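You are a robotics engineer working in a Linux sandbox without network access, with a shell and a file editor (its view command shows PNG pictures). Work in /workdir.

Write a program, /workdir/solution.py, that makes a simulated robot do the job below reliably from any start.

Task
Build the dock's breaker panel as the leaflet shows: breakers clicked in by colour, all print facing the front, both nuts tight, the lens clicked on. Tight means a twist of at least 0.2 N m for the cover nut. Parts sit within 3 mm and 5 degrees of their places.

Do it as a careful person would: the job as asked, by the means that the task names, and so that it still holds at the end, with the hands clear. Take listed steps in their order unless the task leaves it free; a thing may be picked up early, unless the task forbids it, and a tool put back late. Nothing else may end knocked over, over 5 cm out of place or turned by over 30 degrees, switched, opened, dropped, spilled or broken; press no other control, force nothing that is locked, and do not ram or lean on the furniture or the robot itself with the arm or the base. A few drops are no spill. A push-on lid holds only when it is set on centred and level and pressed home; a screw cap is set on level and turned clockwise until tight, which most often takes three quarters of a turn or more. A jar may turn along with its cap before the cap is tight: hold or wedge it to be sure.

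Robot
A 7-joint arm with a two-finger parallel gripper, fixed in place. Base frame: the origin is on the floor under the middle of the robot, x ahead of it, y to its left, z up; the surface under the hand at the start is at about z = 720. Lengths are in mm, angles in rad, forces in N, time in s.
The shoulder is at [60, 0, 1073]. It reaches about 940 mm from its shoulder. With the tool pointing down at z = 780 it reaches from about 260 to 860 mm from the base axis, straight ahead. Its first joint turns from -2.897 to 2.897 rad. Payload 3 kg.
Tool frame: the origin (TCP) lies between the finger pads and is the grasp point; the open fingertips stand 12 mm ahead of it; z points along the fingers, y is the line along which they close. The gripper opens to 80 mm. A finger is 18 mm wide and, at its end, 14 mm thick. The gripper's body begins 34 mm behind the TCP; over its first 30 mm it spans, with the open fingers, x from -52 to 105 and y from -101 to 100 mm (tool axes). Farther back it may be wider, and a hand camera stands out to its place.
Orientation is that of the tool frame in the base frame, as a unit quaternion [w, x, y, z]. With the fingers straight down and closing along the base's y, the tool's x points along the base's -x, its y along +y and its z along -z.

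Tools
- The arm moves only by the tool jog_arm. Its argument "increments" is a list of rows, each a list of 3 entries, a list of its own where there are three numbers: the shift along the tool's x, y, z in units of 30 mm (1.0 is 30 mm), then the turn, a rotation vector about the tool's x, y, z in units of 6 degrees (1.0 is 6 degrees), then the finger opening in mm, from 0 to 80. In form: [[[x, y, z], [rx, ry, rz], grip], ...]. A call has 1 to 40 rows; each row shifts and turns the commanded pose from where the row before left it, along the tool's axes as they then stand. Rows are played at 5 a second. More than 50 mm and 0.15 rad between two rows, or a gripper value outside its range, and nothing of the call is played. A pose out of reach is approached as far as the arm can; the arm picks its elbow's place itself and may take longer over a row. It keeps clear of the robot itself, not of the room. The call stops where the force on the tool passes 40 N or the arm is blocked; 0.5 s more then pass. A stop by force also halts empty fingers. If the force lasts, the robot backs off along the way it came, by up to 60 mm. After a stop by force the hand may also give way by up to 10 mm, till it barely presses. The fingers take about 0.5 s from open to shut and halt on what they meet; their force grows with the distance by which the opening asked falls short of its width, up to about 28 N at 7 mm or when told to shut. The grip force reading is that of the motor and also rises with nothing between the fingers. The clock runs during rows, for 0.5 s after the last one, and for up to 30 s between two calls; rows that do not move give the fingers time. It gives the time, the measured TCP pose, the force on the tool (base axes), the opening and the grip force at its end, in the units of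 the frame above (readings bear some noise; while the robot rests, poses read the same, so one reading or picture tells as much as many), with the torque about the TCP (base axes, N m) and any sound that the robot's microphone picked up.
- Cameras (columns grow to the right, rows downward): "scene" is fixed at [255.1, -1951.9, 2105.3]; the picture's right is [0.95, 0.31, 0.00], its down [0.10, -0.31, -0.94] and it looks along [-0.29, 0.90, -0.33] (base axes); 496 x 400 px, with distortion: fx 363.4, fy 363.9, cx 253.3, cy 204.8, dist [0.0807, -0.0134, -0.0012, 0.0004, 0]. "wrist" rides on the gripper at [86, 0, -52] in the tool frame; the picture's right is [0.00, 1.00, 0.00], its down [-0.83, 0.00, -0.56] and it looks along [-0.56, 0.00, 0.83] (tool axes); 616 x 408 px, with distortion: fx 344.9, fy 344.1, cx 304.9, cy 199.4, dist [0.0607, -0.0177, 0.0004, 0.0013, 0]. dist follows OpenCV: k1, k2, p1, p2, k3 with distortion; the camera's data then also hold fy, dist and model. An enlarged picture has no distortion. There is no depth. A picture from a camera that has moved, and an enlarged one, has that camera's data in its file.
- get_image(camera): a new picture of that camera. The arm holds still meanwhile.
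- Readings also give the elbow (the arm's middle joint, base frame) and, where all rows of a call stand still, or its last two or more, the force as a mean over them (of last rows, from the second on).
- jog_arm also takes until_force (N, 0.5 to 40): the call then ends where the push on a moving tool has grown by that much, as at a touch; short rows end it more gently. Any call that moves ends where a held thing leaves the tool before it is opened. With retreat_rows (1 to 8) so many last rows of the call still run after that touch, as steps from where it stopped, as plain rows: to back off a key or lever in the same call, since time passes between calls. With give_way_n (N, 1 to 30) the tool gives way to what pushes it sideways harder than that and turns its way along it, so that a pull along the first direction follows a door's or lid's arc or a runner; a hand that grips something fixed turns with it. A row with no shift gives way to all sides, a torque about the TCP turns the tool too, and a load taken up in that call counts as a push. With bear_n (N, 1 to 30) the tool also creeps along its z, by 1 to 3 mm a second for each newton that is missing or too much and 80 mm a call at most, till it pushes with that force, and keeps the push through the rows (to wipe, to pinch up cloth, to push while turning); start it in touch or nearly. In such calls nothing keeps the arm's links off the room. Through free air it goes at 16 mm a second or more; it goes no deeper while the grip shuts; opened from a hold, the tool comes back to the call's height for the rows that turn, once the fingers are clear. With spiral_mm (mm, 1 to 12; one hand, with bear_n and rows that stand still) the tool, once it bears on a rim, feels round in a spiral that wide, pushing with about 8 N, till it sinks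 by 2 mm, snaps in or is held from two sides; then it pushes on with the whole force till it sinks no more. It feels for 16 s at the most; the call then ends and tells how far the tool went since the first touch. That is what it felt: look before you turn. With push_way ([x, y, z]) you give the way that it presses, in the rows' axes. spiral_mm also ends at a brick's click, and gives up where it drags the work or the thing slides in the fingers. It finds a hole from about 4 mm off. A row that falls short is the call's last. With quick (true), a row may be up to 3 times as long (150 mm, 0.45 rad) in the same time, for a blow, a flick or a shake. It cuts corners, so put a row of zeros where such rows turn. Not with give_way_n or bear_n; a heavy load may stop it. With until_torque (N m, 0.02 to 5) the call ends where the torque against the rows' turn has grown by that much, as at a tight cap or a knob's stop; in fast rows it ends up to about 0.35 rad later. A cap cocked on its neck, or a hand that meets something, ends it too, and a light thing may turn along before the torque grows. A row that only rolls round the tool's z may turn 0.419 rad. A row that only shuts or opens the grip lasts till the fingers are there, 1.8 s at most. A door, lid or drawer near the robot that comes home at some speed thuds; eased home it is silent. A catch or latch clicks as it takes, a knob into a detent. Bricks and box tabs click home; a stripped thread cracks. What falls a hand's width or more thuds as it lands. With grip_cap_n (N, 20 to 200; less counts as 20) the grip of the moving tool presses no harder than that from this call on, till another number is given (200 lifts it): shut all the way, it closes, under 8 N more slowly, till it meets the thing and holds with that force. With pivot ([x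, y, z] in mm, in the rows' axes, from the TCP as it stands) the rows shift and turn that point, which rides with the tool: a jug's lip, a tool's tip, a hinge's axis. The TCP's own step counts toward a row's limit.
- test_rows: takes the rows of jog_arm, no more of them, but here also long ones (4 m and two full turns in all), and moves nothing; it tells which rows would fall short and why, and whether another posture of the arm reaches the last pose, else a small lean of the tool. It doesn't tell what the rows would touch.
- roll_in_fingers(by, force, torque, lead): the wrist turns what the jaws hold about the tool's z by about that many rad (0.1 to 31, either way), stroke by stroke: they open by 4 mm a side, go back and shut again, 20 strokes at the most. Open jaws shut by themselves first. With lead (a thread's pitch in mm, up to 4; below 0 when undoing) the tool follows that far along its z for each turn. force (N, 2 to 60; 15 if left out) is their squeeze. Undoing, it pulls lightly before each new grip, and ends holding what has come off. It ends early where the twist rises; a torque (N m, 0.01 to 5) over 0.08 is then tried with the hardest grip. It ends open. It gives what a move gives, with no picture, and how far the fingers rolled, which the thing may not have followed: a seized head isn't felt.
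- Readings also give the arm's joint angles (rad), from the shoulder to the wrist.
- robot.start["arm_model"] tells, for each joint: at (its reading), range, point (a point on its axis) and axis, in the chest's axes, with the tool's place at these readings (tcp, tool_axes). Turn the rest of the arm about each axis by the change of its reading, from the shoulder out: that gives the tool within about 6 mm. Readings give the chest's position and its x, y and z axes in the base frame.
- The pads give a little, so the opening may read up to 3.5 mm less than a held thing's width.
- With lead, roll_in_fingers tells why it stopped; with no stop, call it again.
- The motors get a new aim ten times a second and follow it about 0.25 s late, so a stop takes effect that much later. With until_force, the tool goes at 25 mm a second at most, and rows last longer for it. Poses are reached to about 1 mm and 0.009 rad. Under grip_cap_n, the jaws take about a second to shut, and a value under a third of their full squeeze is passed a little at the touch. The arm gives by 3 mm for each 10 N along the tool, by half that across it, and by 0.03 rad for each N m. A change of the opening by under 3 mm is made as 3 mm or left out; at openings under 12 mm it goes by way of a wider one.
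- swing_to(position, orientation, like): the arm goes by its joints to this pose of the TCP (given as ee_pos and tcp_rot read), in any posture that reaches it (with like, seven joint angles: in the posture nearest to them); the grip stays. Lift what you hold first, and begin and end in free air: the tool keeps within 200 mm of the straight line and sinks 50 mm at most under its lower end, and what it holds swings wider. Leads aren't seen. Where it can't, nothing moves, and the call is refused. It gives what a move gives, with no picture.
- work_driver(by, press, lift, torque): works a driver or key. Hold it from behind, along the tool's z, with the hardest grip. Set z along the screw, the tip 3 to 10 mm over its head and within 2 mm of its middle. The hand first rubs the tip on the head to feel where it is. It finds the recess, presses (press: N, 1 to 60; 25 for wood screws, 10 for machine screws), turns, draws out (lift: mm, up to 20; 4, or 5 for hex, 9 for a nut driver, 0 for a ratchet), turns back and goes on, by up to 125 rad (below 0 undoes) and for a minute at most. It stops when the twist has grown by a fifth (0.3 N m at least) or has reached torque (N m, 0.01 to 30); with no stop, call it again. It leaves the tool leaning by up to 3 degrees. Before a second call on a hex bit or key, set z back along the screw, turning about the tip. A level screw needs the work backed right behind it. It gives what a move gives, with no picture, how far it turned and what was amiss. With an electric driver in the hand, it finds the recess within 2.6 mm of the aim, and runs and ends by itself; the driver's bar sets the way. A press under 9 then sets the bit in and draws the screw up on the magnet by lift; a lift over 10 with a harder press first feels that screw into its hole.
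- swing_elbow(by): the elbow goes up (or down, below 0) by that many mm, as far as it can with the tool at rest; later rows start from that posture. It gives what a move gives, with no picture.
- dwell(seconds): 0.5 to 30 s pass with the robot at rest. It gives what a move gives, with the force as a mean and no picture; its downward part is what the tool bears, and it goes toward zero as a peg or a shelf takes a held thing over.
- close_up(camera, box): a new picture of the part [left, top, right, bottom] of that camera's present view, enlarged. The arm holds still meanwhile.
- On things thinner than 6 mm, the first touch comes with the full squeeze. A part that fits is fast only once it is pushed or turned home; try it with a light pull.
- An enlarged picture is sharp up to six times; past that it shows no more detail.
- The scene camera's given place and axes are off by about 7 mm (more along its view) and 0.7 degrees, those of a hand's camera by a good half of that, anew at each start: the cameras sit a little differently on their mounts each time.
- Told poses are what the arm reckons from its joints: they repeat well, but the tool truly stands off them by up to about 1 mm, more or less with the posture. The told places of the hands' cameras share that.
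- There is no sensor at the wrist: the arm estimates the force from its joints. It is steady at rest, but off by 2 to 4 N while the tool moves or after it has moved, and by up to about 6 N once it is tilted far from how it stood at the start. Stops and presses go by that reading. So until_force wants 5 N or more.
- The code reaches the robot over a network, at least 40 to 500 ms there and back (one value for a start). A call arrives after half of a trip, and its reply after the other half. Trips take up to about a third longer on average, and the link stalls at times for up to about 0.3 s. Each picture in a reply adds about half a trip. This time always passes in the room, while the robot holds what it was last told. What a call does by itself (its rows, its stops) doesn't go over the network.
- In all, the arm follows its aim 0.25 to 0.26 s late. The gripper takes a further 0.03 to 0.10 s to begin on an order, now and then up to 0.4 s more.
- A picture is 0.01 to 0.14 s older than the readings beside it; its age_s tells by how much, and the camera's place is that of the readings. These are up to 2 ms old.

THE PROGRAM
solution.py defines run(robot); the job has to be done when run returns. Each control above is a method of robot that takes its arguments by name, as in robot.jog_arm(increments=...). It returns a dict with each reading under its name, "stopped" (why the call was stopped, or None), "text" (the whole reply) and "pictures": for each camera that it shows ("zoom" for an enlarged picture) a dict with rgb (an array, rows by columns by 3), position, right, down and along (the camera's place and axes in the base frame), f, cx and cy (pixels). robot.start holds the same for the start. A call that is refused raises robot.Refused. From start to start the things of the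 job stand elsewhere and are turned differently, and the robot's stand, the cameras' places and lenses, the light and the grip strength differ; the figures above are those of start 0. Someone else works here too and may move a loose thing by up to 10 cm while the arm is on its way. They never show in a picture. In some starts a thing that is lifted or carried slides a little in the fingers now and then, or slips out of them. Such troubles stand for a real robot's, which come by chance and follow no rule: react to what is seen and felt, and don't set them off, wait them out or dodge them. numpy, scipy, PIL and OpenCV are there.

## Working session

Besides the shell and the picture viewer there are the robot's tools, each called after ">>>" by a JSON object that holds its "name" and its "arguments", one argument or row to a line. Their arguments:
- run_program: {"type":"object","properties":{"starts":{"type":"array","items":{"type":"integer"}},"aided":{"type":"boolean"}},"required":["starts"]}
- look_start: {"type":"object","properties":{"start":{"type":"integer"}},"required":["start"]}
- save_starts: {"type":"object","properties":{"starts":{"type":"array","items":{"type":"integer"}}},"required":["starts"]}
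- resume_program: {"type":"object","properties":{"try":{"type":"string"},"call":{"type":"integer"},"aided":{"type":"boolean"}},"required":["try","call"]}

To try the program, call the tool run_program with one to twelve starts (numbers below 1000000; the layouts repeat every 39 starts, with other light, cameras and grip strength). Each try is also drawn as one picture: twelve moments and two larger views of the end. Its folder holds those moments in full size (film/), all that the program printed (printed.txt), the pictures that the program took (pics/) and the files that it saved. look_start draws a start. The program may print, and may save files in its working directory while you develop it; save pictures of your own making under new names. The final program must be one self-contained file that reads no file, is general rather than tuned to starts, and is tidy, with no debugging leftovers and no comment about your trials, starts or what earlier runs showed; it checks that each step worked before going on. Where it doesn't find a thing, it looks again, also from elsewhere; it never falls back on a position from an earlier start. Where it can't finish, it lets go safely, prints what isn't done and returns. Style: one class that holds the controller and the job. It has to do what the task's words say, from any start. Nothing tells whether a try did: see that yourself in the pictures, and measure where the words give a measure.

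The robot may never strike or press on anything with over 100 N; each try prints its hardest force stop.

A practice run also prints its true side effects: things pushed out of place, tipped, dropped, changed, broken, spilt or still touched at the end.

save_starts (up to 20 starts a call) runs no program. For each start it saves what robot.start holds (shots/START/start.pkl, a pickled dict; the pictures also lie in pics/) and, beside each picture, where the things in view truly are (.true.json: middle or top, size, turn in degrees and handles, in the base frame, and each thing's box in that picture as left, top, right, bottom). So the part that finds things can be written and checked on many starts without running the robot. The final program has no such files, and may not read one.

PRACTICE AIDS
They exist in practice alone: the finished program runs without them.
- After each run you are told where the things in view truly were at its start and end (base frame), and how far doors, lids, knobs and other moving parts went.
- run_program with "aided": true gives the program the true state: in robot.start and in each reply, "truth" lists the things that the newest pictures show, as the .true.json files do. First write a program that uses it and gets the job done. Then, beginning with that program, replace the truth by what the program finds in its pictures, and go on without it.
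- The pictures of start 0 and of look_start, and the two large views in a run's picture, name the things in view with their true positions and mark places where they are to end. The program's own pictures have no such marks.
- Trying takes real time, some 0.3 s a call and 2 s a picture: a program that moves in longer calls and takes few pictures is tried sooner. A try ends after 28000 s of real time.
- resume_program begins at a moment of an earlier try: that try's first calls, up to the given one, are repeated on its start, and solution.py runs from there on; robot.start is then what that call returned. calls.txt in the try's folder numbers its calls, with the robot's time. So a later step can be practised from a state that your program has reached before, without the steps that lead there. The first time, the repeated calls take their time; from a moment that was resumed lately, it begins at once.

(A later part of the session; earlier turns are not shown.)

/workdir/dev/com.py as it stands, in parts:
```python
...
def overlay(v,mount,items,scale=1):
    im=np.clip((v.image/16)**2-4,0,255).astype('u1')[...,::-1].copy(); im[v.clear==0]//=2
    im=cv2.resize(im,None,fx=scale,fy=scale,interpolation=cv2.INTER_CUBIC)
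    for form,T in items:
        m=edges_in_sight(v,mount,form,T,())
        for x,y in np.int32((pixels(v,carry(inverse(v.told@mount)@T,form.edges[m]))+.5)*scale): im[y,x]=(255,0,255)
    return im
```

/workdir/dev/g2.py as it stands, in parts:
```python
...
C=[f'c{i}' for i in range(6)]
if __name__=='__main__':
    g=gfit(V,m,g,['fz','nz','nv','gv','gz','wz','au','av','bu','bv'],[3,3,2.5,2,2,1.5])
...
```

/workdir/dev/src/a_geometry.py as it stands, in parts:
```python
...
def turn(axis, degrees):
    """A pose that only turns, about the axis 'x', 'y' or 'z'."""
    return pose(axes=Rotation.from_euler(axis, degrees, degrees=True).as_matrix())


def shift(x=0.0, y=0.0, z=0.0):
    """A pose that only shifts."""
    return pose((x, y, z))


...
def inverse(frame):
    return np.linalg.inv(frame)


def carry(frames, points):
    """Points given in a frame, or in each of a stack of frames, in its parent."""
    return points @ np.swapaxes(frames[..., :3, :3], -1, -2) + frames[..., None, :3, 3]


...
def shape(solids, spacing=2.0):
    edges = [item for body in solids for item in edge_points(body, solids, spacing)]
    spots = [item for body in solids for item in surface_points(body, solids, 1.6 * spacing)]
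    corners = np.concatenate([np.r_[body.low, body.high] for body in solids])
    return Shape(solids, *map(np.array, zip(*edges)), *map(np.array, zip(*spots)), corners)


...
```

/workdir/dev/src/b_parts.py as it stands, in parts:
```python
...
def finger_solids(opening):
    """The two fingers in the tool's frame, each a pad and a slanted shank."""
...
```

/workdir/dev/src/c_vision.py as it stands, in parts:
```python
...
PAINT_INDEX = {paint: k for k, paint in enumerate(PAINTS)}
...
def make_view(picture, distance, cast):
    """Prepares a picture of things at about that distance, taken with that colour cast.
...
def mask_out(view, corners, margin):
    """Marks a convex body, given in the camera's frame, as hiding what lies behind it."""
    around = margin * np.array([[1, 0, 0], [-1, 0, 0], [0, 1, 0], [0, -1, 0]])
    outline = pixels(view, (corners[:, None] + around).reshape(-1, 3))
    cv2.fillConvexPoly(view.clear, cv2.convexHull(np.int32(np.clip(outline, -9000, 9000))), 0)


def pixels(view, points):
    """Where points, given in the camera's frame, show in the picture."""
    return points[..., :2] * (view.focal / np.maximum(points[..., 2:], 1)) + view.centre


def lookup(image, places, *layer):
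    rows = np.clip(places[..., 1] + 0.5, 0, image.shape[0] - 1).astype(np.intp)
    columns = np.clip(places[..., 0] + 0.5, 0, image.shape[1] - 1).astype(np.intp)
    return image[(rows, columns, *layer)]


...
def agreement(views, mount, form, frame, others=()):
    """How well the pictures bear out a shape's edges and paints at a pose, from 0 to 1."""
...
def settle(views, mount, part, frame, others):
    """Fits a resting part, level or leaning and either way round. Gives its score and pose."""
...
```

```bash
cd /workdir/dev; cat src/c_vision.py src/d_arm.py
```

```text
# ----------------------------------------------------------------- vision

# Paints as log(red / green), log(blue / green) and log(brightness): middle and spread.
PAINTS = {
    'red': ((1.05, -0.15, 4.8), (0.30, 0.22, 0.7)),
    'yellow': ((0.15, -1.25, 5.1), (0.14, 0.40, 0.7)),
    'blue': ((-0.55, 0.65, 4.8), (0.28, 0.25, 0.7)),
    'green': ((-0.62, -0.45, 4.7), (0.22, 0.18, 0.7)),
    'orange': ((0.60, -1.10, 5.3), (0.18, 0.45, 0.6)),
    'copper': ((0.46, -0.38, 5.1), (0.20, 0.18, 0.6)),
    'brass': ((0.22, -0.72, 5.1), (0.15, 0.24, 0.6)),
    'steel': ((0.07, -0.05, 5.0), (0.08, 0.11, 0.5)),
    'white': ((0.03, -0.04, 5.3), (0.07, 0.08, 0.3)),
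    'grey': ((0.00, 0.00, 4.9), (0.06, 0.08, 0.45)),
    'dark': ((0.02, 0.00, 3.6), (0.13, 0.14, 0.5)),
    'wood': ((0.18, -0.29, 5.0), (0.07, 0.09, 0.5)),
    'table': ((-0.14, -0.07, 4.7), (0.06, 0.07, 0.5)),
}
PAINT_INDEX = {paint: k for k, paint in enumerate(PAINTS)}

View = namedtuple('View', 'told focal centre colours image clear paints grain')
Sighting = namedtuple('Sighting', 'view points planes weights')


def make_view(picture, distance, cast):
    """Prepares a picture of things at about that distance, taken with that colour cast.

    clear marks the pixels that count, paints tells how much each
    pixel looks like each paint, and grain gives the way that edges run.
    """
    axes = np.array([picture[name] for name in ('right', 'down', 'along')]).T
    rgb = np.asarray(picture['rgb'], np.float32)[..., :3]
    image = cv2.GaussianBlur(16 * np.sqrt(rgb + 4), (0, 0), 0.8)
    logs = np.log(cv2.GaussianBlur(rgb, (0, 0), 0.8) + 10)
    colours = np.dstack([logs[..., 0] - logs[..., 1], logs[..., 2] - logs[..., 1], logs.max(2)])
    likeness = np.dstack([
        np.exp(-0.5 * np.square((colours - np.float32(np.add(middle, cast))) / np.float32(spread)).sum(2))
        for middle, spread in PAINTS.values()])
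    paints = likeness / (likeness + likeness[..., -2:].sum(2, keepdims=True) + 0.06)
    dy, dx = np.gradient(image, axis=(0, 1))
    grain = np.dstack([(dy * dy - dx * dx).sum(2), -2 * (dx * dy).sum(2)])
    grain /= (dx * dx + dy * dy).sum(2, keepdims=True) + 25
    blur = max(1.0, 1.2 * picture['f'] / distance)
    return View(pose(picture['position'], Rotation.from_matrix(axes).as_matrix()), float(picture['f']),
                np.float32([picture['cx'], picture['cy']]), colours, image,
                np.pad(np.ones(np.subtract(rgb.shape[:2], 4), np.uint8), 2), paints,
                cv2.GaussianBlur(grain, (0, 0), blur) * max(1.0, 0.7 * blur))


def mask_out(view, corners, margin):
    """Marks a convex body, given in the camera's frame, as hiding what lies behind it."""
    around = margin * np.array([[1, 0, 0], [-1, 0, 0], [0, 1, 0], [0, -1, 0]])
    outline = pixels(view, (corners[:, None] + around).reshape(-1, 3))
    cv2.fillConvexPoly(view.clear, cv2.convexHull(np.int32(np.clip(outline, -9000, 9000))), 0)


def pixels(view, points):
    """Where points, given in the camera's frame, show in the picture."""
    return points[..., :2] * (view.focal / np.maximum(points[..., 2:], 1)) + view.centre


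def lookup(image, places, *layer):
    rows = np.clip(places[..., 1] + 0.5, 0, image.shape[0] - 1).astype(np.intp)
    columns = np.clip(places[..., 0] + 0.5, 0, image.shape[1] - 1).astype(np.intp)
    return image[(rows, columns, *layer)]


def nearest_edges(view, places, normals, reach):
    """The offset along each normal to a clear edge nearby, and how clear it is (0 to 1)."""
    offsets = np.arange(-int(reach) - 3, int(reach) + 4)
    line = places[:, None] + offsets[:, None] * normals[:, None]
    across = (normals[:, ::-1] * (1, -1))[:, None]
    profile = sum(cv2.remap(view.image, np.float32(line + side * across), None, cv2.INTER_LINEAR,
                            borderMode=cv2.BORDER_REPLICATE) for side in (-1.5, 0, 1.5)) / 3
    slope = np.linalg.norm(profile[:, 2:] - profile[:, :-2], axis=2) / 2
    before, here, after, offsets = slope[:, :-2], slope[:, 1:-1], slope[:, 2:], offsets[2:-2]
    clarity = np.where((here >= before) & (here > after) & (here > 1.5), here / (here + 4), 0)
    best = np.arange(len(places)), (clarity * np.exp(-(offsets / reach) ** 2)).argmax(1)
    bend = np.minimum((before - 2 * here + after)[best], -1e-3)
    return offsets[best[1]] + np.clip((before - after)[best] / (2 * bend), -1, 1), clarity[best]


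def in_sight(view, mount, form, frame, points, others):
    """Which points of a shape neither it, nor the fingers, nor other things hide."""
    camera = view.told @ mount
    seen = lookup(view.clear, pixels(view, carry(inverse(camera) @ frame, points))) > 0
    for other, place in [(form, frame), *others]:
        local = inverse(place)
        seen[seen] = ~hidden(other.solids, carry(local @ frame, points[seen]), (local @ camera)[:3, 3])
    return seen


def edges_in_sight(view, mount, form, frame, others):
    eye = (inverse(frame) @ view.told @ mount)[:3, 3]
    facing = np.einsum('nfk,nk->nf', form.flanks, eye - form.edges)
    return (facing.prod(1) <= 0) & in_sight(view, mount, form, frame, form.edges, others)


def sight(view, mount, form, frame, shown, reach):
    """Matches a shape's edges to the picture's: each point should lie in a plane through the eye."""
    local = inverse(view.told @ mount) @ frame
    points = form.edges[shown]
    if not len(points):
        return Sighting(view, points, points, np.zeros(0))
    seen = carry(local, points)
    places = pixels(view, seen)
    along = unit(pixels(view, carry(local, points + 0.1 * form.tangents[shown])) - places)
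    normals = along[:, ::-1] * (1, -1)
    reach = max(1.5, reach * view.focal / np.median(seen[:, 2]))
    offsets, clarity = nearest_edges(view, places, normals, reach)
    rays = (places + offsets[:, None] * normals - view.centre) / view.focal
    return Sighting(view, points, unit(np.c_[normals, -(normals * rays).sum(1)]), clarity)


def misses(sighting, mount, frame):
    return (carry(inverse(sighting.view.told @ mount) @ frame, sighting.points) * sighting.planes).sum(1)


def adjust(sightings, mount, frame, axes, play, moved, scale):
    """One robust least-squares step of a thing's pose and of the camera's mount.

    The thing shifts along and turns about the given axes; play holds how far
    each of the twelve values may be off (mm and degrees), moved their steps so far.
    """
    stiffness = (np.maximum(play, 1e-4) * np.tile(np.repeat([1, np.pi / 180], 3), 2)) ** -2.0
    matrix, pull = np.diag(stiffness), stiffness * moved
    for sighting in sightings:
        camera, planes = sighting.view.told @ mount, sighting.planes
        miss = misses(sighting, mount, frame)
        turned = planes @ (inverse(axes) @ camera)[:3, :3].T
        slopes = np.c_[turned, np.cross(carry(inverse(axes) @ frame, sighting.points), turned), -planes,
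                       -np.cross(carry(inverse(camera) @ frame, sighting.points), planes)]
        weights = sighting.weights / (1 + (miss / scale) ** 2) * 1000 / max(len(miss), 100)
        matrix += slopes.T @ (slopes * weights[:, None])
        pull += slopes.T @ (miss * weights)
    step = -np.linalg.solve(matrix, pull)
    return mount @ nudge(step[6:]), axes @ nudge(step[:6]) @ inverse(axes) @ frame, moved + step


def fit(views, mount, form, frame, play, reaches, others=(), axes=None):
    """Draws a shape onto the edges in the pictures, looking for them ever nearer."""
    if axes is None:
        axes = pose(carry(frame, form.corners).mean(0))
    play, moved = np.r_[play, np.zeros(12 - len(play))], np.zeros(12)
    for k, reach in enumerate(reaches):
        if k in (0, len(reaches) - 2):
            shown = [edges_in_sight(view, mount, form, frame, others) for view in views]
        sightings = [sight(view, mount, form, frame, mask, reach) for view, mask in zip(views, shown)]
        for _ in range(2):
            mount, frame, moved = adjust(sightings, mount, frame, axes, play, moved, reach / 4)
    return frame, mount


def agreement(views, mount, form, frame, others=()):
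    """How well the pictures bear out a shape's edges and paints at a pose, from 0 to 1."""
    edges, paints, names = [], [], []
    for view in views:
        local = inverse(view.told @ mount) @ frame
        sighting = sight(view, mount, form, frame, edges_in_sight(view, mount, form, frame, others), 1)
        slack = max(0.5, 0.8 * local[2, 3] / view.focal)
        edges += list(np.minimum(1.5 * sighting.weights, 1)
                      * np.exp(-(misses(sighting, mount, frame) / slack) ** 2))
        shown = (unit(inverse(local)[:3, 3] - form.spots) * form.normals).sum(1) > 0.25
        shown[shown] = in_sight(view, mount, form, frame, form.spots[shown], others)
        layers = np.array([PAINT_INDEX[paint] for paint in form.paints[shown]], int)
        paints += list(lookup(view.paints, pixels(view, carry(local, form.spots[shown])), layers))
        names += list(layers)
    if len(edges) < 25 or len(paints) < 10:
        return 0.0
    weights = np.bincount(names)[names] ** -0.5
    return np.mean(edges) * np.sqrt(np.average(paints, weights=weights))


def evenly(mask, count):
    indices = np.flatnonzero(mask)
    return np.random.default_rng(0).permutation(indices)[:count]


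def rough_scores(views, mount, form, rest, frames):
    """A quick score of many poses, from the paints and edges that show from above."""
    eye = rest[2, :3] * 1e4
    top = (form.normals @ rest[2, :3] > 0.3) & ~hidden(form.solids, form.spots, eye)
    spots = np.concatenate([evenly(top & (form.paints == paint), 2 + int(np.sqrt(count)))
                            for paint, count in zip(*np.unique(form.paints[top], return_counts=True))])
    layers = np.array([PAINT_INDEX[paint] for paint in form.paints[spots]])
    edges = evenly((np.abs(form.tangents @ rest[2, :3]) < 0.5) & ~hidden(form.solids, form.edges, eye)
                   & ((form.flanks @ rest[2, :3]).prod(1) <= 0), 60)
    sums = np.zeros((4, len(frames)))
    for view in views:
        local = np.float32(inverse(view.told @ mount) @ frames)
        near = np.abs(pixels(view, local[:, :3, 3]) - np.array(view.clear.shape[::-1]) / 2)
        near = (near < np.array(view.clear.shape[::-1]) * 0.6).all(1)
        places = pixels(view, carry(local[near], np.float32(form.spots[spots])))
        clear = lookup(view.clear, places)
        sums[:2, near] += (clear * lookup(view.paints, places, layers)).mean(1), clear.mean(1)
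        places = pixels(view, carry(local[near], np.float32(form.edges[edges])))
        x, y = np.moveaxis(local[near, :2, :3] @ np.float32(form.tangents[edges].T), 1, 0)
        grain, clear = lookup(view.grain, places), lookup(view.clear, places)
        along = grain[..., 0] * (x * x - y * y) + grain[..., 1] * 2 * x * y
        sums[2:, near] += (clear * along).mean(1), clear.mean(1)
    return sums[0] / (sums[1] + 0.15) * (0.25 + sums[2] / (sums[3] + 0.15))


def guesses(views, mount, part, ground, rest):
    """A few likely poses of a part that rests in the given way on one of the ground points."""
    form, random = part.shape, np.random.default_rng(0)
    lying = resting(form, rest)
    patch = carry(lying, np.array([part.patch]))[0]
    lying = shift(-patch[0], -patch[1]) @ lying
    sums = np.zeros((2, len(ground)))
    for view in views:
        places = pixels(view, carry(inverse(view.told @ mount), ground + patch[2] * UP))
        likeness = cv2.blur(np.ascontiguousarray(view.paints[..., PAINT_INDEX[part.paint]]), (5, 5))
        sums += lookup(view.clear, places) * np.array([lookup(likeness, places), np.ones(len(ground))])
    likeness = sums[0] / (sums[1] + 0.1)
    ground = ground[evenly(likeness > max(0.15, 0.4 * likeness.max(initial=0)), 500)]
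    if not len(ground):
        return []
    step = min(15.0, 800 / np.ptp(form.corners[:, :2], axis=0).max())
    yaws = np.arange(0, part.period if rest is UPRIGHT else 360, step)
    states = np.c_[np.repeat(ground, len(yaws), 0), np.tile(yaws, len(ground))]
    for spread in (2.0, 1.2, 0.7, 0):
        frames = np.tile(np.eye(4), (len(states), 1, 1))
        frames[:, :3, :3] = Rotation.from_rotvec(np.outer(states[:, 3], UP), degrees=True).as_matrix()
        frames[:, :3, 3] = states[:, :3]
        frames = frames @ lying
        order = np.argsort(-rough_scores(views, mount, form, rest, frames))
        if spread:
            best = states[order[:120]]
            jitter = random.normal(size=(10, *best.shape)) * (1, 1, 0, step / 4) * spread
            states = np.r_[best, (best + jitter).reshape(-1, 4)]
    found = []
    for frame in frames[order[:600]]:
        gaps = [gap_between(frame, other) for other in found]
        if len(found) < 4 and all(far > 6 or (turned > 25 and part.period > 90) for far, turned in gaps):
            found.append(frame)
    return found


# How far a fit may shift (mm) and turn (degrees) a thing, and how well a find must score.
LEVEL, LEANING = (9, 9, 0.3, 0.2, 0.2, 20), (9, 9, 6, 12, 12, 20)
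FOUND, SURE = 0.3, 0.42


def best_of(finds):
    return max(finds, key=lambda find: find[0], default=(0.0, None))


def settle(views, mount, part, frame, others):
    """Fits a resting part, level or leaning and either way round. Gives its score and pose."""
    form = part.shape
    level, _ = fit(views, mount, form, frame, LEVEL, (4, 3, 2, 1.2, 0.8), others)
    leaning, _ = fit(views, mount, form, level, LEANING, (4, 3, 3, 2, 2, 1.2, 0.8), others)
    _, frame = best_of([(agreement(views, mount, form, level, others), level),
                        (0.9 * agreement(views, mount, form, leaning, others), leaning)])
    twins = [fit(views, mount, form, frame @ turn('z', flip), LEVEL, (1.2, 0.8), others)[0]
             for flip in (0, 180)[:1 + (part.period == 360)]]
    return best_of((agreement(views, mount, form, twin, others), twin) for twin in twins)


def locate(views, mount, part, ground, others=(), hint=None):
    """The best score and pose of a part that rests on one of the ground points."""
    finds = [] if hint is None else [settle(views, mount, part, hint, others)]
    for rest, _ in part.rests:
        rough = [fit(views, mount, part.shape, frame, LEVEL, (4, 2.5, 1.5))[0]
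                 for frame in guesses(views, mount, part, ground, rest)]
        rough.sort(key=lambda frame: -agreement(views, mount, part.shape, frame, others))
        finds += [settle(views, mount, part, frame, others) for frame in rough[:2]]
        if best_of(finds)[0] > SURE and (rest is not UPRIGHT or hint is not None):
            break
    return best_of(finds)


def locate_held(view, mount, part, tool, held):
    """The score and the pose in the tool's frame of a part that may have slid in the fingers."""
    finds, play = [], (2, 1, 2, 0.4, 2, 0.5 if part.period > 90 else 0.1)
    pads = tool @ shift(z=4)
    slides = [shift(x, 0, z) @ turn('y', angle) for z in (0, 5, 10) for x in (0, -6, 6)
              for angle in (0, -12, 12)]
    for slide in slides:
        frame = pads @ slide @ inverse(pads) @ tool @ held
        frame, _ = fit([view], mount, part.shape, frame, play, (3, 2, 1.2, 0.8, 0.5), axes=pads)
        finds.append((agreement([view], mount, part.shape, frame), inverse(tool) @ frame))
        if finds[0][0] > SURE:
            break
    return best_of(finds)


def calibrate(views, form, frames):
    """The camera's mount and a thing's pose, from the poses that it seems to have in each view."""
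    mount, frame, moved = np.eye(4), frames[0], np.zeros(12)
    sightings = [sight(view, mount, form, own, edges_in_sight(view, mount, form, own, ()), 1)
                 for view, own in zip(views, frames)]
    play = np.array([30, 30, 8, 1, 1, 10, 8, 8, 8, 1, 1, 1])
    for scale in (20, 10, 3, 1, 0.5):
        mount, frame, moved = adjust(sightings, mount, frame, pose(frame[:3, 3]), play, moved, scale)
    level = shift(*frame[:2, 3], BOARD_Z) @ turn('z', yaw_of(frame))
    return fit(views, mount, form, level, (9, 9, 0.3, 0.05, 0.05, 5, 8, 8, 8, 1, 1, 1),
               (2, 1.5, 1, 0.8, 0.6))


def grid(frame, left, right, front, back, spacing):
    """Points over a rectangle in a frame's level plane."""
    x, y = np.meshgrid(np.arange(left, right, spacing), np.arange(front, back, spacing))
    return carry(frame, np.c_[x.ravel(), y.ravel(), np.zeros(x.size)])



def colour_cast(views, mount, form, frame):
    """The tint that the light and the camera give to the grey of a shape."""
    grey, tints = form.spots[(form.paints == 'grey') & (form.normals[:, 2] > 0.9)], []
    for view in views:
        shown = grey[in_sight(view, mount, form, frame, grey, ())]
        tints += list(lookup(view.colours, pixels(view, carry(inverse(view.told @ mount) @ frame, shown))))
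    return np.median(tints, 0) * (1, 1, 0)


# -------------------------------------------------------------------- arm

Arm = namedtuple('Arm', 'at limits points axes tool')


def make_arm(start):
    model, chest = start['arm_model'], pose(start['chest position'], np.array(start['chest axes']).T)
    tool = pose(model['tcp'], Rotation.from_matrix(np.array(model['tool_axes']).T).as_matrix())
    return Arm(np.array(model['at']), np.array(model['range']), carry(chest, np.array(model['point'])),
               unit(np.array(model['axis']) @ chest[:3, :3].T), chest @ tool)


def links(arm, joints):
    """For each row of joint angles: the tool's pose, and each joint's point and axis."""
    frames, points, axes = np.tile(np.eye(4), (len(joints), 1, 1)), [], []
    for angles, point, axis in zip((joints - arm.at).T, arm.points, arm.axes):
        points.append(carry(frames, point[None])[:, 0])
        axes.append(frames[:, :3, :3] @ axis)
        step = np.tile(np.eye(4), (len(joints), 1, 1))
        step[:, :3, :3] = Rotation.from_rotvec(np.outer(angles, axis)).as_matrix()
        step[:, :3, 3] = point - step[:, :3, :3] @ point
        frames = frames @ step
    return frames @ arm.tool, np.stack(points, 1), np.stack(axes, 1)


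def postures(arm, tools):
    """Elbow-up joint angles for tool poses, and how far each is from a limit (rad; -1 out of reach)."""
    wrists = tools[:, :3, 3] - 210 * tools[:, :3, 2] - arm.points[0]
    middle, free = np.degrees(arm.limits[6].mean()), [0, 1, 3, 4, 5, 6]
    joints = np.tile([0, 0.3, 0, 1.9, 0, 1, 0], (len(tools), 1))
    joints[:, 0] = np.arctan2(wrists[:, 1], wrists[:, 0])
    joints[:, 6] = joints[:, 0] - np.arctan2(-tools[:, 0, 1], tools[:, 1, 1])
    for _ in range(20):
        now, points, axes = links(arm, joints)
        twist = Rotation.from_matrix(tools[:, :3, :3] @ np.swapaxes(now[:, :3, :3], 1, 2))
        miss = np.c_[tools[:, :3, 3] - now[:, :3, 3], 300 * twist.as_rotvec()]
        slopes = np.concatenate([np.cross(axes, now[:, None, :3, 3] - points), 300 * axes], 2)[:, free]
        step = np.linalg.solve(slopes @ np.swapaxes(slopes, 1, 2) + 200 * np.eye(6),
                               slopes @ miss[..., None])[..., 0]
        joints[:, free] += step / np.maximum(1, np.abs(step).max(1, keepdims=True) / 0.4)
    joints[:, 6] = np.radians(wrap(np.degrees(joints[:, 6]), middle))
    room = np.c_[joints - arm.limits[:, 0], arm.limits[:, 1] - joints, joints[:, [3, 5]] - (0.55, 0.1)]
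    return joints, np.where(np.linalg.norm(miss, axis=1) < 1, room.min(1), -1)


def rows_between(start, end, opening, stride=30.0, degrees=7.5):
    """Rows for jog_arm that lead the tool straight from one pose to another."""
    twist = Rotation.from_matrix(start[:3, :3].T @ end[:3, :3]).as_rotvec(degrees=True)
    way = start[:3, :3].T @ (end[:3, 3] - start[:3, 3])
    count = int(np.ceil(max(np.linalg.norm(way) / stride, np.linalg.norm(twist) / degrees, 1)))
    turned = Rotation.from_rotvec(np.outer(np.arange(count) / count, twist), degrees=True)
    return [[list(step / count / 30), list(twist / count / 6), float(opening)]
            for step in turned.inv().apply(way).reshape(-1, 3)]
```

```bash
cd /workdir/dev; cat src/e_plan.py; cat log.py; cat com.py; cat mk.sh; head -n 40 ../runs/016_start28/log.txt | cut -c1-200
```

```text
# --------------------------------------------------------------- planning

BOARD = (-390, 410, -112, 172)
REACH = np.array([640, 480])
SPOTS = [(x, y) for y in (-175, -200) for x in range(-400, 401, 80)]

# A map holds the height of whatever stands at each millimetre of the board's frame, in layers
# that leave ever more room round things.
Map = namedtuple('Map', 'frame layers')
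MARGINS = SNUG, FAIR, ROOMY, WIDE = 0, 2, 5, 15


def make_map(board, things):
    """The map of the table, the board, the leaflet behind it and things (shape, pose) on them."""
    x, y = np.meshgrid(*(np.arange(-far, far + 1, dtype=np.float32) for far in REACH))
    heights = np.where((x > BOARD[0]) & (x < BOARD[1]) & (y > BOARD[2]) & (y < BOARD[3]),
                       np.float32(BOARD_Z), np.float32(TABLE_Z))
    heights += (x < 70) * np.clip(1.5 * (y - 188), 0, 280) + 150 * (np.abs(x) > 540)
    for form, frame in things:
        for body in form.solids:
            corners = carry(frame, np.r_[body.low, body.high])
            cells = carry(inverse(board), corners)[:, :2] + REACH
            low = np.clip(np.int32(cells.min(0)) - 1, 0, 2 * REACH)
            window = heights[low[1]:int(cells[:, 1].max()) + 2, low[0]:int(cells[:, 0].max()) + 2]
            if window.size:
                outline = cv2.convexHull(np.int32(np.round(cells - low)))
                np.maximum(window, cv2.fillConvexPoly(np.zeros_like(window), outline, corners[:, 2].max()),
                           out=window)
    return Map(board, {margin: cv2.dilate(heights, np.ones((2 * margin + 1,) * 2, np.uint8))
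                       for margin in MARGINS})


def height_at(chart, points, margin=SNUG):
    local = inverse(chart.frame)
    return lookup(chart.layers[margin], points[..., :2] @ local[:2, :2].T + local[:2, 3] + REACH)


def outline_points(solids, spacing):
    form = shape(solids, spacing)
    return np.float32(np.r_[form.edges, form.spots, form.corners])


FINGER_POINTS = outline_points(finger_solids(0.01), 3.5)
HAND_POINTS = outline_points(hand_solids(), 7)


def hand_points(opening):
    spread = np.outer(np.sign(FINGER_POINTS[:, 1]), (0, opening / 2, 0))
    return np.float32(np.r_[FINGER_POINTS + spread, HAND_POINTS])


def headroom(chart, frames, points, margin):
    """For each pose: how far the points that ride with it stay above the map."""
    placed = carry(np.float32(frames), np.float32(points))
    return (placed[..., 2] - height_at(chart, placed, margin)).min(-1, initial=1e3)


def hand_costs(chart, tools, openings):
    """What speaks against the open hand at each of these poses; infinite where it doesn't fit."""
    costs = np.where((tools[:, 2, 2] < -0.5) & (np.abs(tools[:, 2, 1]) < 0.4), tilt_of(tools) / 15, np.inf)
    for opening in np.unique(openings):
        some, points = np.isfinite(costs) & (openings == opening), hand_points(opening)
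        fair, roomy = (headroom(chart, tools[some], points, margin) for margin in (FAIR, ROOMY))
        costs[some] += np.where(fair > 1.5, 0.5 * np.maximum(3 - fair, 0) + 1.0 * (roomy < 1.5), np.inf)
    return costs


def grasp_costs(chart, arm, tools, openings):
    costs = hand_costs(chart, tools, openings)
    some = np.isfinite(costs)
    costs[some] += reach_costs(arm, tools[some]) + reach_costs(arm, shift(z=100) @ tools[some])
    return costs


def reach_costs(arm, tools):
    if not len(tools):
        return np.zeros(0)
    room = postures(arm, tools)[1]
    return np.where(room > 0.08, 5 * np.maximum(0.3 - room, 0), np.inf)


def seat_costs(chart, arm, tools, widths):
    """What speaks against the shut hand at each of these poses in the case."""
    room = np.array([headroom(chart, tool, hand_points(width), SNUG) for tool, width in zip(tools, widths)])
    costs = tilt_of(tools) / 10 + reach_costs(arm, tools) + reach_costs(arm, shift(z=80) @ tools)
    return np.where(room > 0.5, costs, np.inf)


def alike(part):
    """The turns that leave a part as it was."""
    return np.array([turn('z', yaw) for yaw in range(0, 360, part.period)])


def nearest_twin(part, frame, other):
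    """Of the poses in which a part looks the same, the one that is turned least from another."""
    return min(frame @ alike(part), key=lambda twin: gap_between(twin, other)[1])


def seats_of(part, case):
    return case @ part.seat @ alike(part)[::3 if part.period < 90 else 1]


def turns_to_stand(part, frame):
    twins = frame @ np.r_[alike(part), [turn('z', 180)]]
    return max(part.rests, key=lambda item: (twins[:, 2, :3] @ item[0][2, :3]).max())[1]


# A move takes a part, with one of its grasps, to a pose: its seat, or a spot on the table.
Move = namedtuple('Move', 'pick hold opening width goal seating')


def plan(arm, board, things, case, part, frame):
    """The next move that brings a part nearer to its seat, or None."""
    chart, bare = make_map(board, [*things, (part.shape, frame)]), make_map(board, things)
    grasps = part.grasps
    costs = grasps.costs + grasp_costs(chart, arm, frame @ grasps.picks, grasps.openings)
    moves = []
    usable = np.flatnonzero(np.isfinite(costs) & grasps.seating)
    for seat in seats_of(part, case) if len(usable) else []:
        totals = costs[usable] + seat_costs(bare, arm, seat @ grasps.holds[usable], grasps.widths[usable])
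        best = usable[totals.argmin()]
        moves.append((totals.min(), Move(*(field[best] for field in grasps[:4]), seat, True)))
    total, move = min(moves, key=lambda item: item[0], default=(np.inf, None))
    if np.isfinite(total):
        return move
    here = carry(inverse(board), middle_of(part.shape, frame)[None])[0, :2]
    most = turns_to_stand(part, frame) - (np.linalg.norm(np.array(SPOTS) - here, axis=1).min() < 6)
    for turns in range(most + 1):
        rests = [rest @ flip for rest, count in part.rests if count == turns
                 for flip in (np.eye(4), turn('z', 180))[:1 + (turns == 1)]]
        for move in set_downs(arm, bare, part, rests, grasps._replace(costs=costs))[:8]:
            if plan(arm, board, things, case, part, move.goal):
                return move
    return None


def set_downs(arm, chart, part, rests, grasps):
    """Moves that put a part on a free spot of the table in one of the given ways, the best first."""
    spots = np.array([chart.frame @ shift(*spot, TABLE_Z - BOARD_Z) @ turn('z', yaw)
                      for spot in SPOTS for yaw in range(0, 360, 30)])
    spot_costs = 3 * np.minimum(*(reach_costs(arm, spots @ shift(z=30) @ FINGERS_DOWN @ turn('z', flip))
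                                  for flip in (0, 180)))
    usable, found = np.flatnonzero(np.isfinite(grasps.costs)), []
    for rest in rests:
        goals = spots @ resting(part.shape, rest)
        free = headroom(chart, goals, part.shape.edges, WIDE) > -1
        alone = chart.frame @ shift(0, -320, TABLE_Z - BOARD_Z) @ resting(part.shape, rest)
        costs = grasps.costs[usable] + hand_costs(make_map(chart.frame, [(part.shape, alone)]),
                                                  alone @ grasps.holds[usable], grasps.openings[usable])
        for k in np.argsort(costs)[:min(6, np.isfinite(costs).sum())]:
            pick, hold, opening, width = (field[usable[k]] for field in grasps[:4])
            totals = costs[k] + spot_costs[free] + grasp_costs(chart, arm, goals[free] @ hold,
                                                               np.full(free.sum(), opening))
            found += [(total, Move(pick, hold, opening, width, goal, False))
                      for total, goal in zip(totals, goals[free]) if np.isfinite(total)]
    moves = []
    for _, move in sorted(found, key=lambda item: item[0]):
        if all(gap_between(move.goal, other.goal)[1] > 10 for other in moves):
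            moves.append(move)
    return moves


# ================================================= development only
import pickle as _pk, time as _tm, traceback as _tb
np.set_printoptions(precision=2, suppress=True, linewidth=200)
_L = open('log.txt', 'w'); _S = dict(depth=0, views=0, b=None)
def _log(*a):
    print('  ' * _S['depth'] + ' '.join(map(str, a)), file=_L, flush=True)
def _vec(T): return np.r_[T[:3, 3], Rotation.from_matrix(T[:3, :3]).as_rotvec(degrees=True)]
def _loc(T):
    b = _S['b']
    if T is None: return None
    L = inverse(b.board) @ T if b.board is not None else T
    return '(%.1f %.1f %.1f y%.1f t%.1f)' % (*L[:3, 3], yaw_of(L), np.degrees(np.arccos(np.clip(L[2, 2], -1, 1))))
def _short(x):
    if isinstance(x, Move): return 'Move(w%.0f o%.0f seat=%s goal%s)' % (x.width, x.opening, x.seating, _loc(x.goal))
    if isinstance(x, np.ndarray) and x.shape == (4, 4): return _loc(x)
    if isinstance(x, (str, bool, int, float, type(None), np.bool_)): return str(x)[:60]
    return ''
def _wrap(name):
    f = getattr(PanelBuilder, name)
    def g(self, *a, **k):
        _S['b'] = self; _log(name, *map(_short, a), 't=%.0f' % self.reply['t'], 'cpu=%.0f' % _tm.process_time()); _S['depth'] += 1
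        try: r = f(self, *a, **k)
        finally: _S['depth'] -= 1
        if r is not None and not isinstance(r, list): _log('  ->', name, _short(r))
        return r
    setattr(PanelBuilder, name, g)
for _n in 'find_case search next_move pick release set_down insert is_seated tighten twist put_away install'.split(): _wrap(_n)
_read = PanelBuilder.read
def _read2(self, reply):
    r = _read(self, reply); _S['b'] = self
    if r or reply.get('heard'): _log('!', (r or '')[:90], reply.get('heard', ''), _loc(self.tool), 'op', self.opening, reply.get('the tool went since the first touch', ''), reply.get('fingers rolled', ''))
    return r
PanelBuilder.read = _read2
_look = PanelBuilder.look
def _look2(self, distance):
    v = _look(self, distance); _S['views'] += 1; _S['last'] = v
    rgb = _S.pop('pic')
    _pk.dump(dict(picture=dict(rgb, rgb=cv2.imencode('.png', rgb['rgb'])[1]), distance=distance, cast=self.cast, tool=self.tool, opening=self.opening, mount=self.mount, places=dict(self.places), case=self.case, board=self.board,
                  carried=self.carried, held=self.held, done=list(self.done), truth=_S.pop('truth', None)), open('v%03d.pkl' % _S['views'], 'wb'))
    return v
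PanelBuilder.look = _look2
_mv = make_view
def make_view(picture, distance, cast):
    _S['pic'] = picture; return _mv(picture, distance, cast)
_locate = locate
def locate(views, mount, part, ground, others=(), hint=None):
    s, T = _locate(views, mount, part, ground, others, hint); b = _S['b']
    n = [k for k, p in b.parts.items() if p is part] or ['case']
    _log('v%d' % _S['views'], 'locate', n[0], '%.2f' % s, _loc(T), '' if hint is None or T is None else 'moved %.1f %.0f' % gap_between(nearest_twin(part, T, hint), hint)); return s, T
_lh = locate_held
def locate_held(view, mount, part, tool, held):
    s, H = _lh(view, mount, part, tool, held); P = shift(z=4)
    _log('v%d' % _S['views'], 'held %.2f' % s, _vec(inverse(P) @ H @ inverse(held) @ P)); return s, H
_tc = PanelBuilder.track_case
def _tc2(self, view):
    before = self.case; r = _tc(self, view)
    o = self.things('case') + ([(self.parts[self.carried].shape, self.tool @ self.held)] if self.carried else [])
    _log('v%d' % _S['views'], 'case %.2f' % agreement([view], self.mount, self.panel.shape, self.case, o), _loc(self.case), r); return r
PanelBuilder.track_case = _tc2
_ho = PanelBuilder.height_over
def _ho2(self, seat):
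    h = _ho(self, seat); m = '  over ' + str(_vec(inverse(self.case @ seat) @ self.tool @ self.held))
    if m != _S.get('m') and h < 20: _log(m)
    _S['m'] = m; return h
PanelBuilder.height_over = _ho2
_is = PanelBuilder.is_seated
def _is2(self, name, height):
    r = _is(self, name, height); p = self.parts[name]; S = self.case @ p.seat
    _log('  off seat', _vec(inverse(S) @ nearest_twin(p, self.places[name], S)), '%.2f' % agreement([_S['last']], self.mount, p.shape, self.places[name], self.things(name))); return r
PanelBuilder.is_seated = _is2
_cal = calibrate
def calibrate(views, form, frames):
    F, m = _cal(views, form, frames); _log('calibrate', len(views), _vec(m), F[:3, 3], yaw_of(F), 'cast', _S['b'].cast); return F, m
def run(robot):
    try: PanelBuilder(robot).build()
    except Exception: _log(_tb.format_exc()); print(_tb.format_exc()[-600:])
import pickle,glob,time,sys
exec(compile(''.join(open(f).read() for f in sorted(glob.glob('/workdir/dev/src/*.py'))),'/workdir/solution.py','exec'))
np.set_printoptions(precision=2,suppress=True,linewidth=200)
K=make_parts()
def undist(P):
    if 'dist' in P:
        K=np.array([[P['f'],0,P['cx']],[0,P['fy'],P['cy']],[0,0,1]]); K2=K.copy(); K2[1,1]=P['f']
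        P=dict(P,rgb=cv2.undistort(P['rgb'],K,P['dist'],None,K2)); del P['dist']
    return P
def vec(T): return np.r_[T[:3,3],Rotation.from_matrix(T[:3,:3]).as_rotvec(degrees=True)]
def overlay(v,mount,items,scale=1):
    im=np.clip((v.image/16)**2-4,0,255).astype('u1')[...,::-1].copy(); im[v.clear==0]//=2
    im=cv2.resize(im,None,fx=scale,fy=scale,interpolation=cv2.INTER_CUBIC)
    for form,T in items:
        m=edges_in_sight(v,mount,form,T,())
        for x,y in np.int32((pixels(v,carry(inverse(v.told@mount)@T,form.edges[m]))+.5)*scale): im[y,x]=(255,0,255)
    return im
#!/bin/bash
cd /workdir/dev; cat src/*.py $@ > ../solution.py
find_case t=0 cpu=2
  v1 locate case 0.57 (611.6 -38.5 737.6 y-90.1 t0.3) 
  v10 locate case 0.66 (-2.0 -1.9 -0.5 y0.1 t0.2) 
  v10 locate case 0.68 (2.9 0.4 1.2 y0.0 t0.2) 
  v10 locate case 0.74 (6.7 5.5 0.3 y0.1 t0.2) 
  v10 locate case 0.70 (-4.5 7.8 -0.4 y0.0 t0.3) 
  v10 locate case 0.68 (5.4 4.5 1.5 y0.1 t0.2) 
  v10 locate case 0.66 (5.9 4.2 1.1 y0.0 t0.4) 
  v10 locate case 0.69 (5.5 3.4 0.9 y0.0 t0.2) 
  v10 locate case 0.69 (5.0 2.7 1.1 y0.1 t0.3) 
  v10 locate case 0.00 None 
  calibrate 8 [-3.27 -0.13 10.07 -0.18 -0.03 -0.04] [615.68 -40.22 729.18] -90.01719188499621 cast [ 0.05 -0.08  0.  ]
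v10 locate cover 0.73 (280.1 60.4 9.5 y0.1 t0.1) 
v10 locate main breaker 0.60 (-324.3 40.9 -0.4 y82.9 t0.2) 
v10 locate surge module 0.55 (-195.1 -68.6 -0.5 y0.1 t0.6) 
v10 locate red breaker 0.57 (-335.5 -68.3 -0.7 y-0.4 t0.7) 
v10 locate yellow breaker 0.56 (-257.8 24.7 0.3 y0.1 t0.5) 
v10 locate blue breaker 0.59 (-265.2 -68.3 -0.4 y0.0 t0.2) 
v10 locate green breaker 0.56 (-195.5 25.0 -0.3 y0.1 t0.8) 
v10 locate front nut 0.68 (321.0 -77.6 -0.2 y107.6 t0.1) 
v10 locate back nut 0.68 (280.0 -67.8 -0.3 y107.7 t0.2) 
v10 locate lens 0.56 (194.8 -68.8 0.7 y76.2 t0.1) 
v10 locate ground bar 0.56 (-184.0 122.1 0.6 y-94.3 t0.2) 
v10 locate neutral bar 0.41 (-107.5 196.4 26.8 y176.0 t179.7) 
install main breaker t=34 cpu=24
  next_move main breaker t=34 cpu=24
    -> next_move Move(w33 o44 seat=True goal(-63.5 0.0 4.4 y-0.0 t0.0))
  pick main breaker Move(w33 o44 seat=True goal(-63.5 0.0 4.4 y-0.0 t0.0)) t=34 cpu=25
    v11 locate main breaker 0.63 (-324.4 40.7 0.3 y82.6 t0.2) moved 0.7 0
    -> pick True
  insert Move(w33 o44 seat=True goal(-63.5 0.0 4.4 y-0.0 t0.0)) t=70 cpu=25
    v12 held 0.66 [ 0.21 -0.07  0.54  0.03 -0.65 -0.1 ]
    v12 case 0.71 (-0.1 -0.1 -0.2 y-0.0 t0.0) True
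    v13 held 0.66 [-0.59  0.08 -0.42  0.06  1.05 -0.01]
    v13 case 0.71 (-0.0 -0.1 0.1 y-0.0 t0.0) True
    ! stopped in row 6: the force on the tool changed by as much as was asked; the commanded pos  (-63.7 -0.2 53.0 y179.9 t179.3) op 33.6  
      over [ 0.49  0.02  1.89  0.12 -0.27 -0.01]
    !  snap (-63.6 -0.5 51.7 y179.7 t179.5) op 33.6  
    -> insert True
  release Move(w33 o44 seat=True goal(-63.5 0.0 4.4 y-0.0 t0.0)) t=86 cpu=26
```

```bash
cd /workdir/dev; cat > lv.py <<'EOF'
from com import *
def load(run,k):
    d=pickle.load(open(f'{run}/v{k:03d}.pkl','rb'))
    p=dict(d['picture']); p['rgb']=cv2.imdecode(p['rgb'],1)
    v=make_view(p,d['distance'],d['cast'])
    for body in finger_solids(d['opening']):
        hand=inverse(v.told@d['mount'])@d['tool']
        mask_out(v,carry(hand,np.r_[body.low,body.high]),1.0 if d['carried'] else 3.0)
    d['rgb']=p['rgb']
    return v,d
def sheet(ims,cols=3,w=None,name='o.png'):
    if w: ims=[cv2.resize(i,(w,int(w*i.shape[0]/i.shape[1])),interpolation=cv2.INTER_AREA) for i in ims]
    while len(ims)%cols: ims.append(ims[0]*0)
    cv2.imwrite(name,np.vstack([np.hstack(ims[i:i+cols]) for i in range(0,len(ims),cols)]))
if __name__=='__main__':
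    run=sys.argv[1]; ks=eval(sys.argv[2]); ims=[]
    for k in ks:
        v,d=load(run,k); im=d['rgb'][...,::-1].copy(); cv2.putText(im,str(k),(5,25),0,0.9,(0,0,255),2); ims.append(im)
    print(ims[0].shape)
    sheet(ims,int(sys.argv[3]) if len(sys.argv)>3 else 3,int(sys.argv[4]) if len(sys.argv)>4 else 600)
EOF
python lv.py ../runs/016_start28 "range(5,11)"
```

```text
(411, 616, 3)
```

View /workdir/dev/o.png

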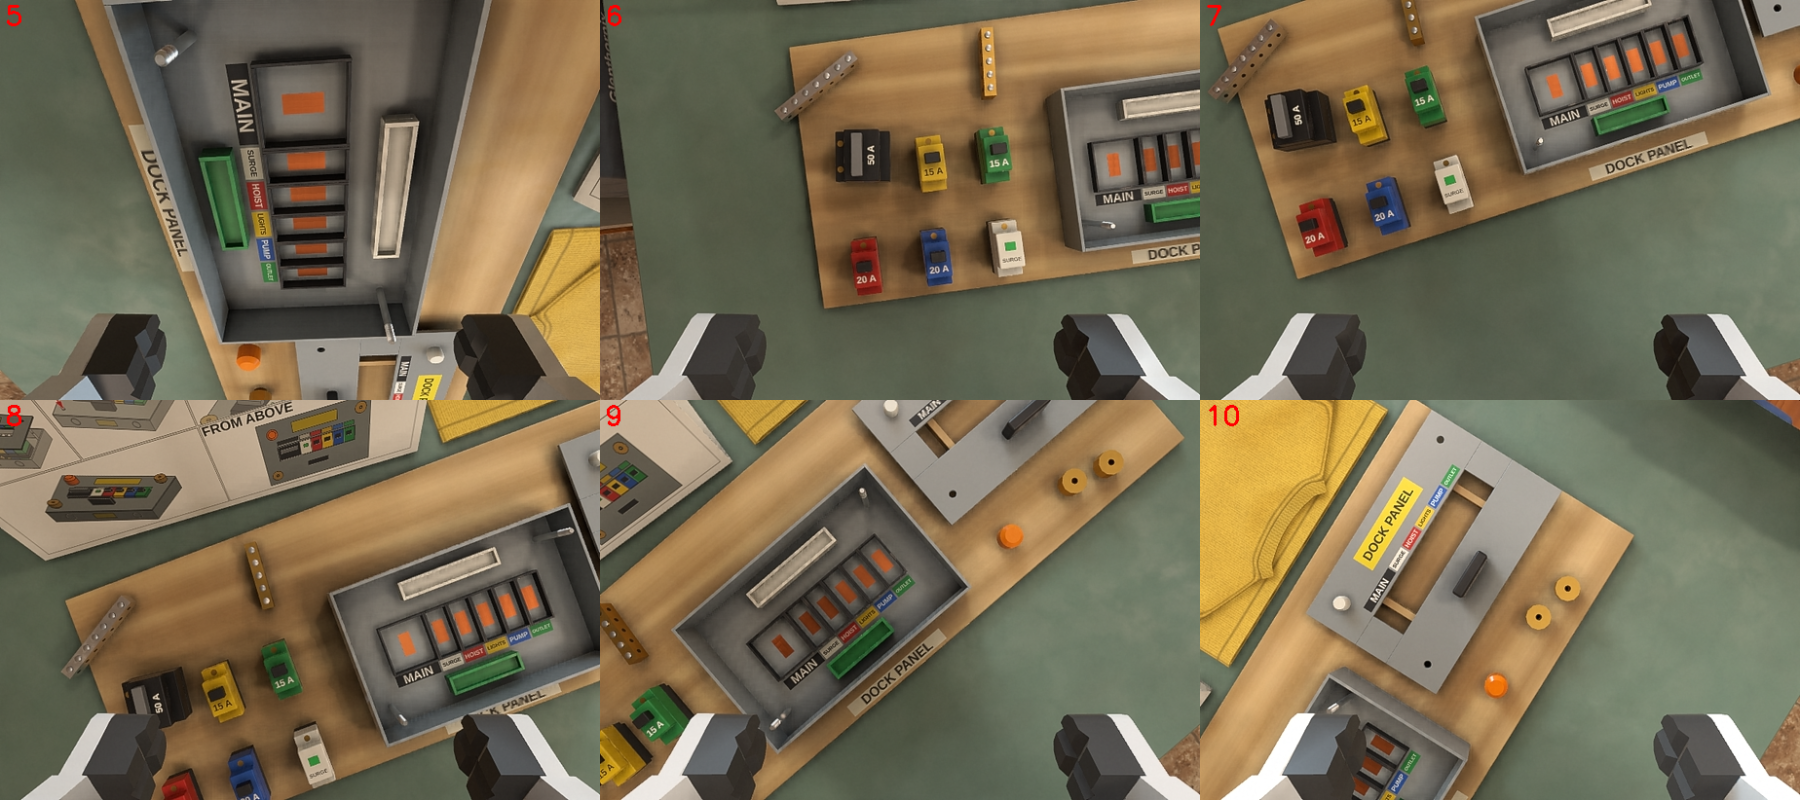

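```bash
cd /workdir/dev; cat > t1.py <<'EOF'
from lv import *
run='../runs/016_start28'
vs=[load(run,k)[0] for k in range(6,11)]; d=load(run,11)[1]
mount,board=d['mount'],d['board']; P=K['neutral bar']
oth=[(K[n].shape,f) for n,f in d['places'].items() if n!='neutral bar']+[(K['case'].shape,board)]
T=shift(737,323,729)@turn('z',121)
s,F=settle(vs,mount,P,T,oth); print(s,vec(inverse(board)@F))
for v in vs: print(agreement([v],mount,P.shape,F,oth))
cv2.imwrite('o.png',np.hstack([overlay(vs[0],mount,[(P.shape,F)],4)[100:700,600:1300], cv2.cvtColor(cv2.resize(np.uint8(255*vs[0].paints[...,PAINT_INDEX['steel']]),None,fx=4,fy=4),8)[100:700,600:1300]]))
sp=P.shape.spots[P.shape.normals[:,2]>0.9]
for v in vs[:3]:
    c=lookup(v.colours,pixels(v,carry(inverse(v.told@mount)@F,sp))); print(np.median(c,0),c.std(0))
EOF
python t1.py; ls ../runs; ls ../runs/007_start3 | head -30
```

```text
0.43652408875383186 [-362.94  122.08    0.38   -0.23    0.37 -148.92]
0.47652657898429684
0.37783306851508297
0.45523378089610034
0.0
0.0
[ 0.15 -0.16  4.9 ] [0.03 0.03 0.11]
[ 0.21 -0.21  4.76] [0.04 0.04 0.11]
[ 0.15 -0.17  4.84] [0.03 0.03 0.09]
002_start1
004_start6
005_start6
006_start4
007_start1
007_start3
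008_start1
008_start12
008_start15
008_start16
008_start22
008_start29
008_start32
008_start34
008_start38
009_start28
010_start28
011_start28
012_start28
013_start28
014_start28
015_start28
016_start28
calls.txt
data.pkl
film
film.png
pics
printed.txt
solution.py
```

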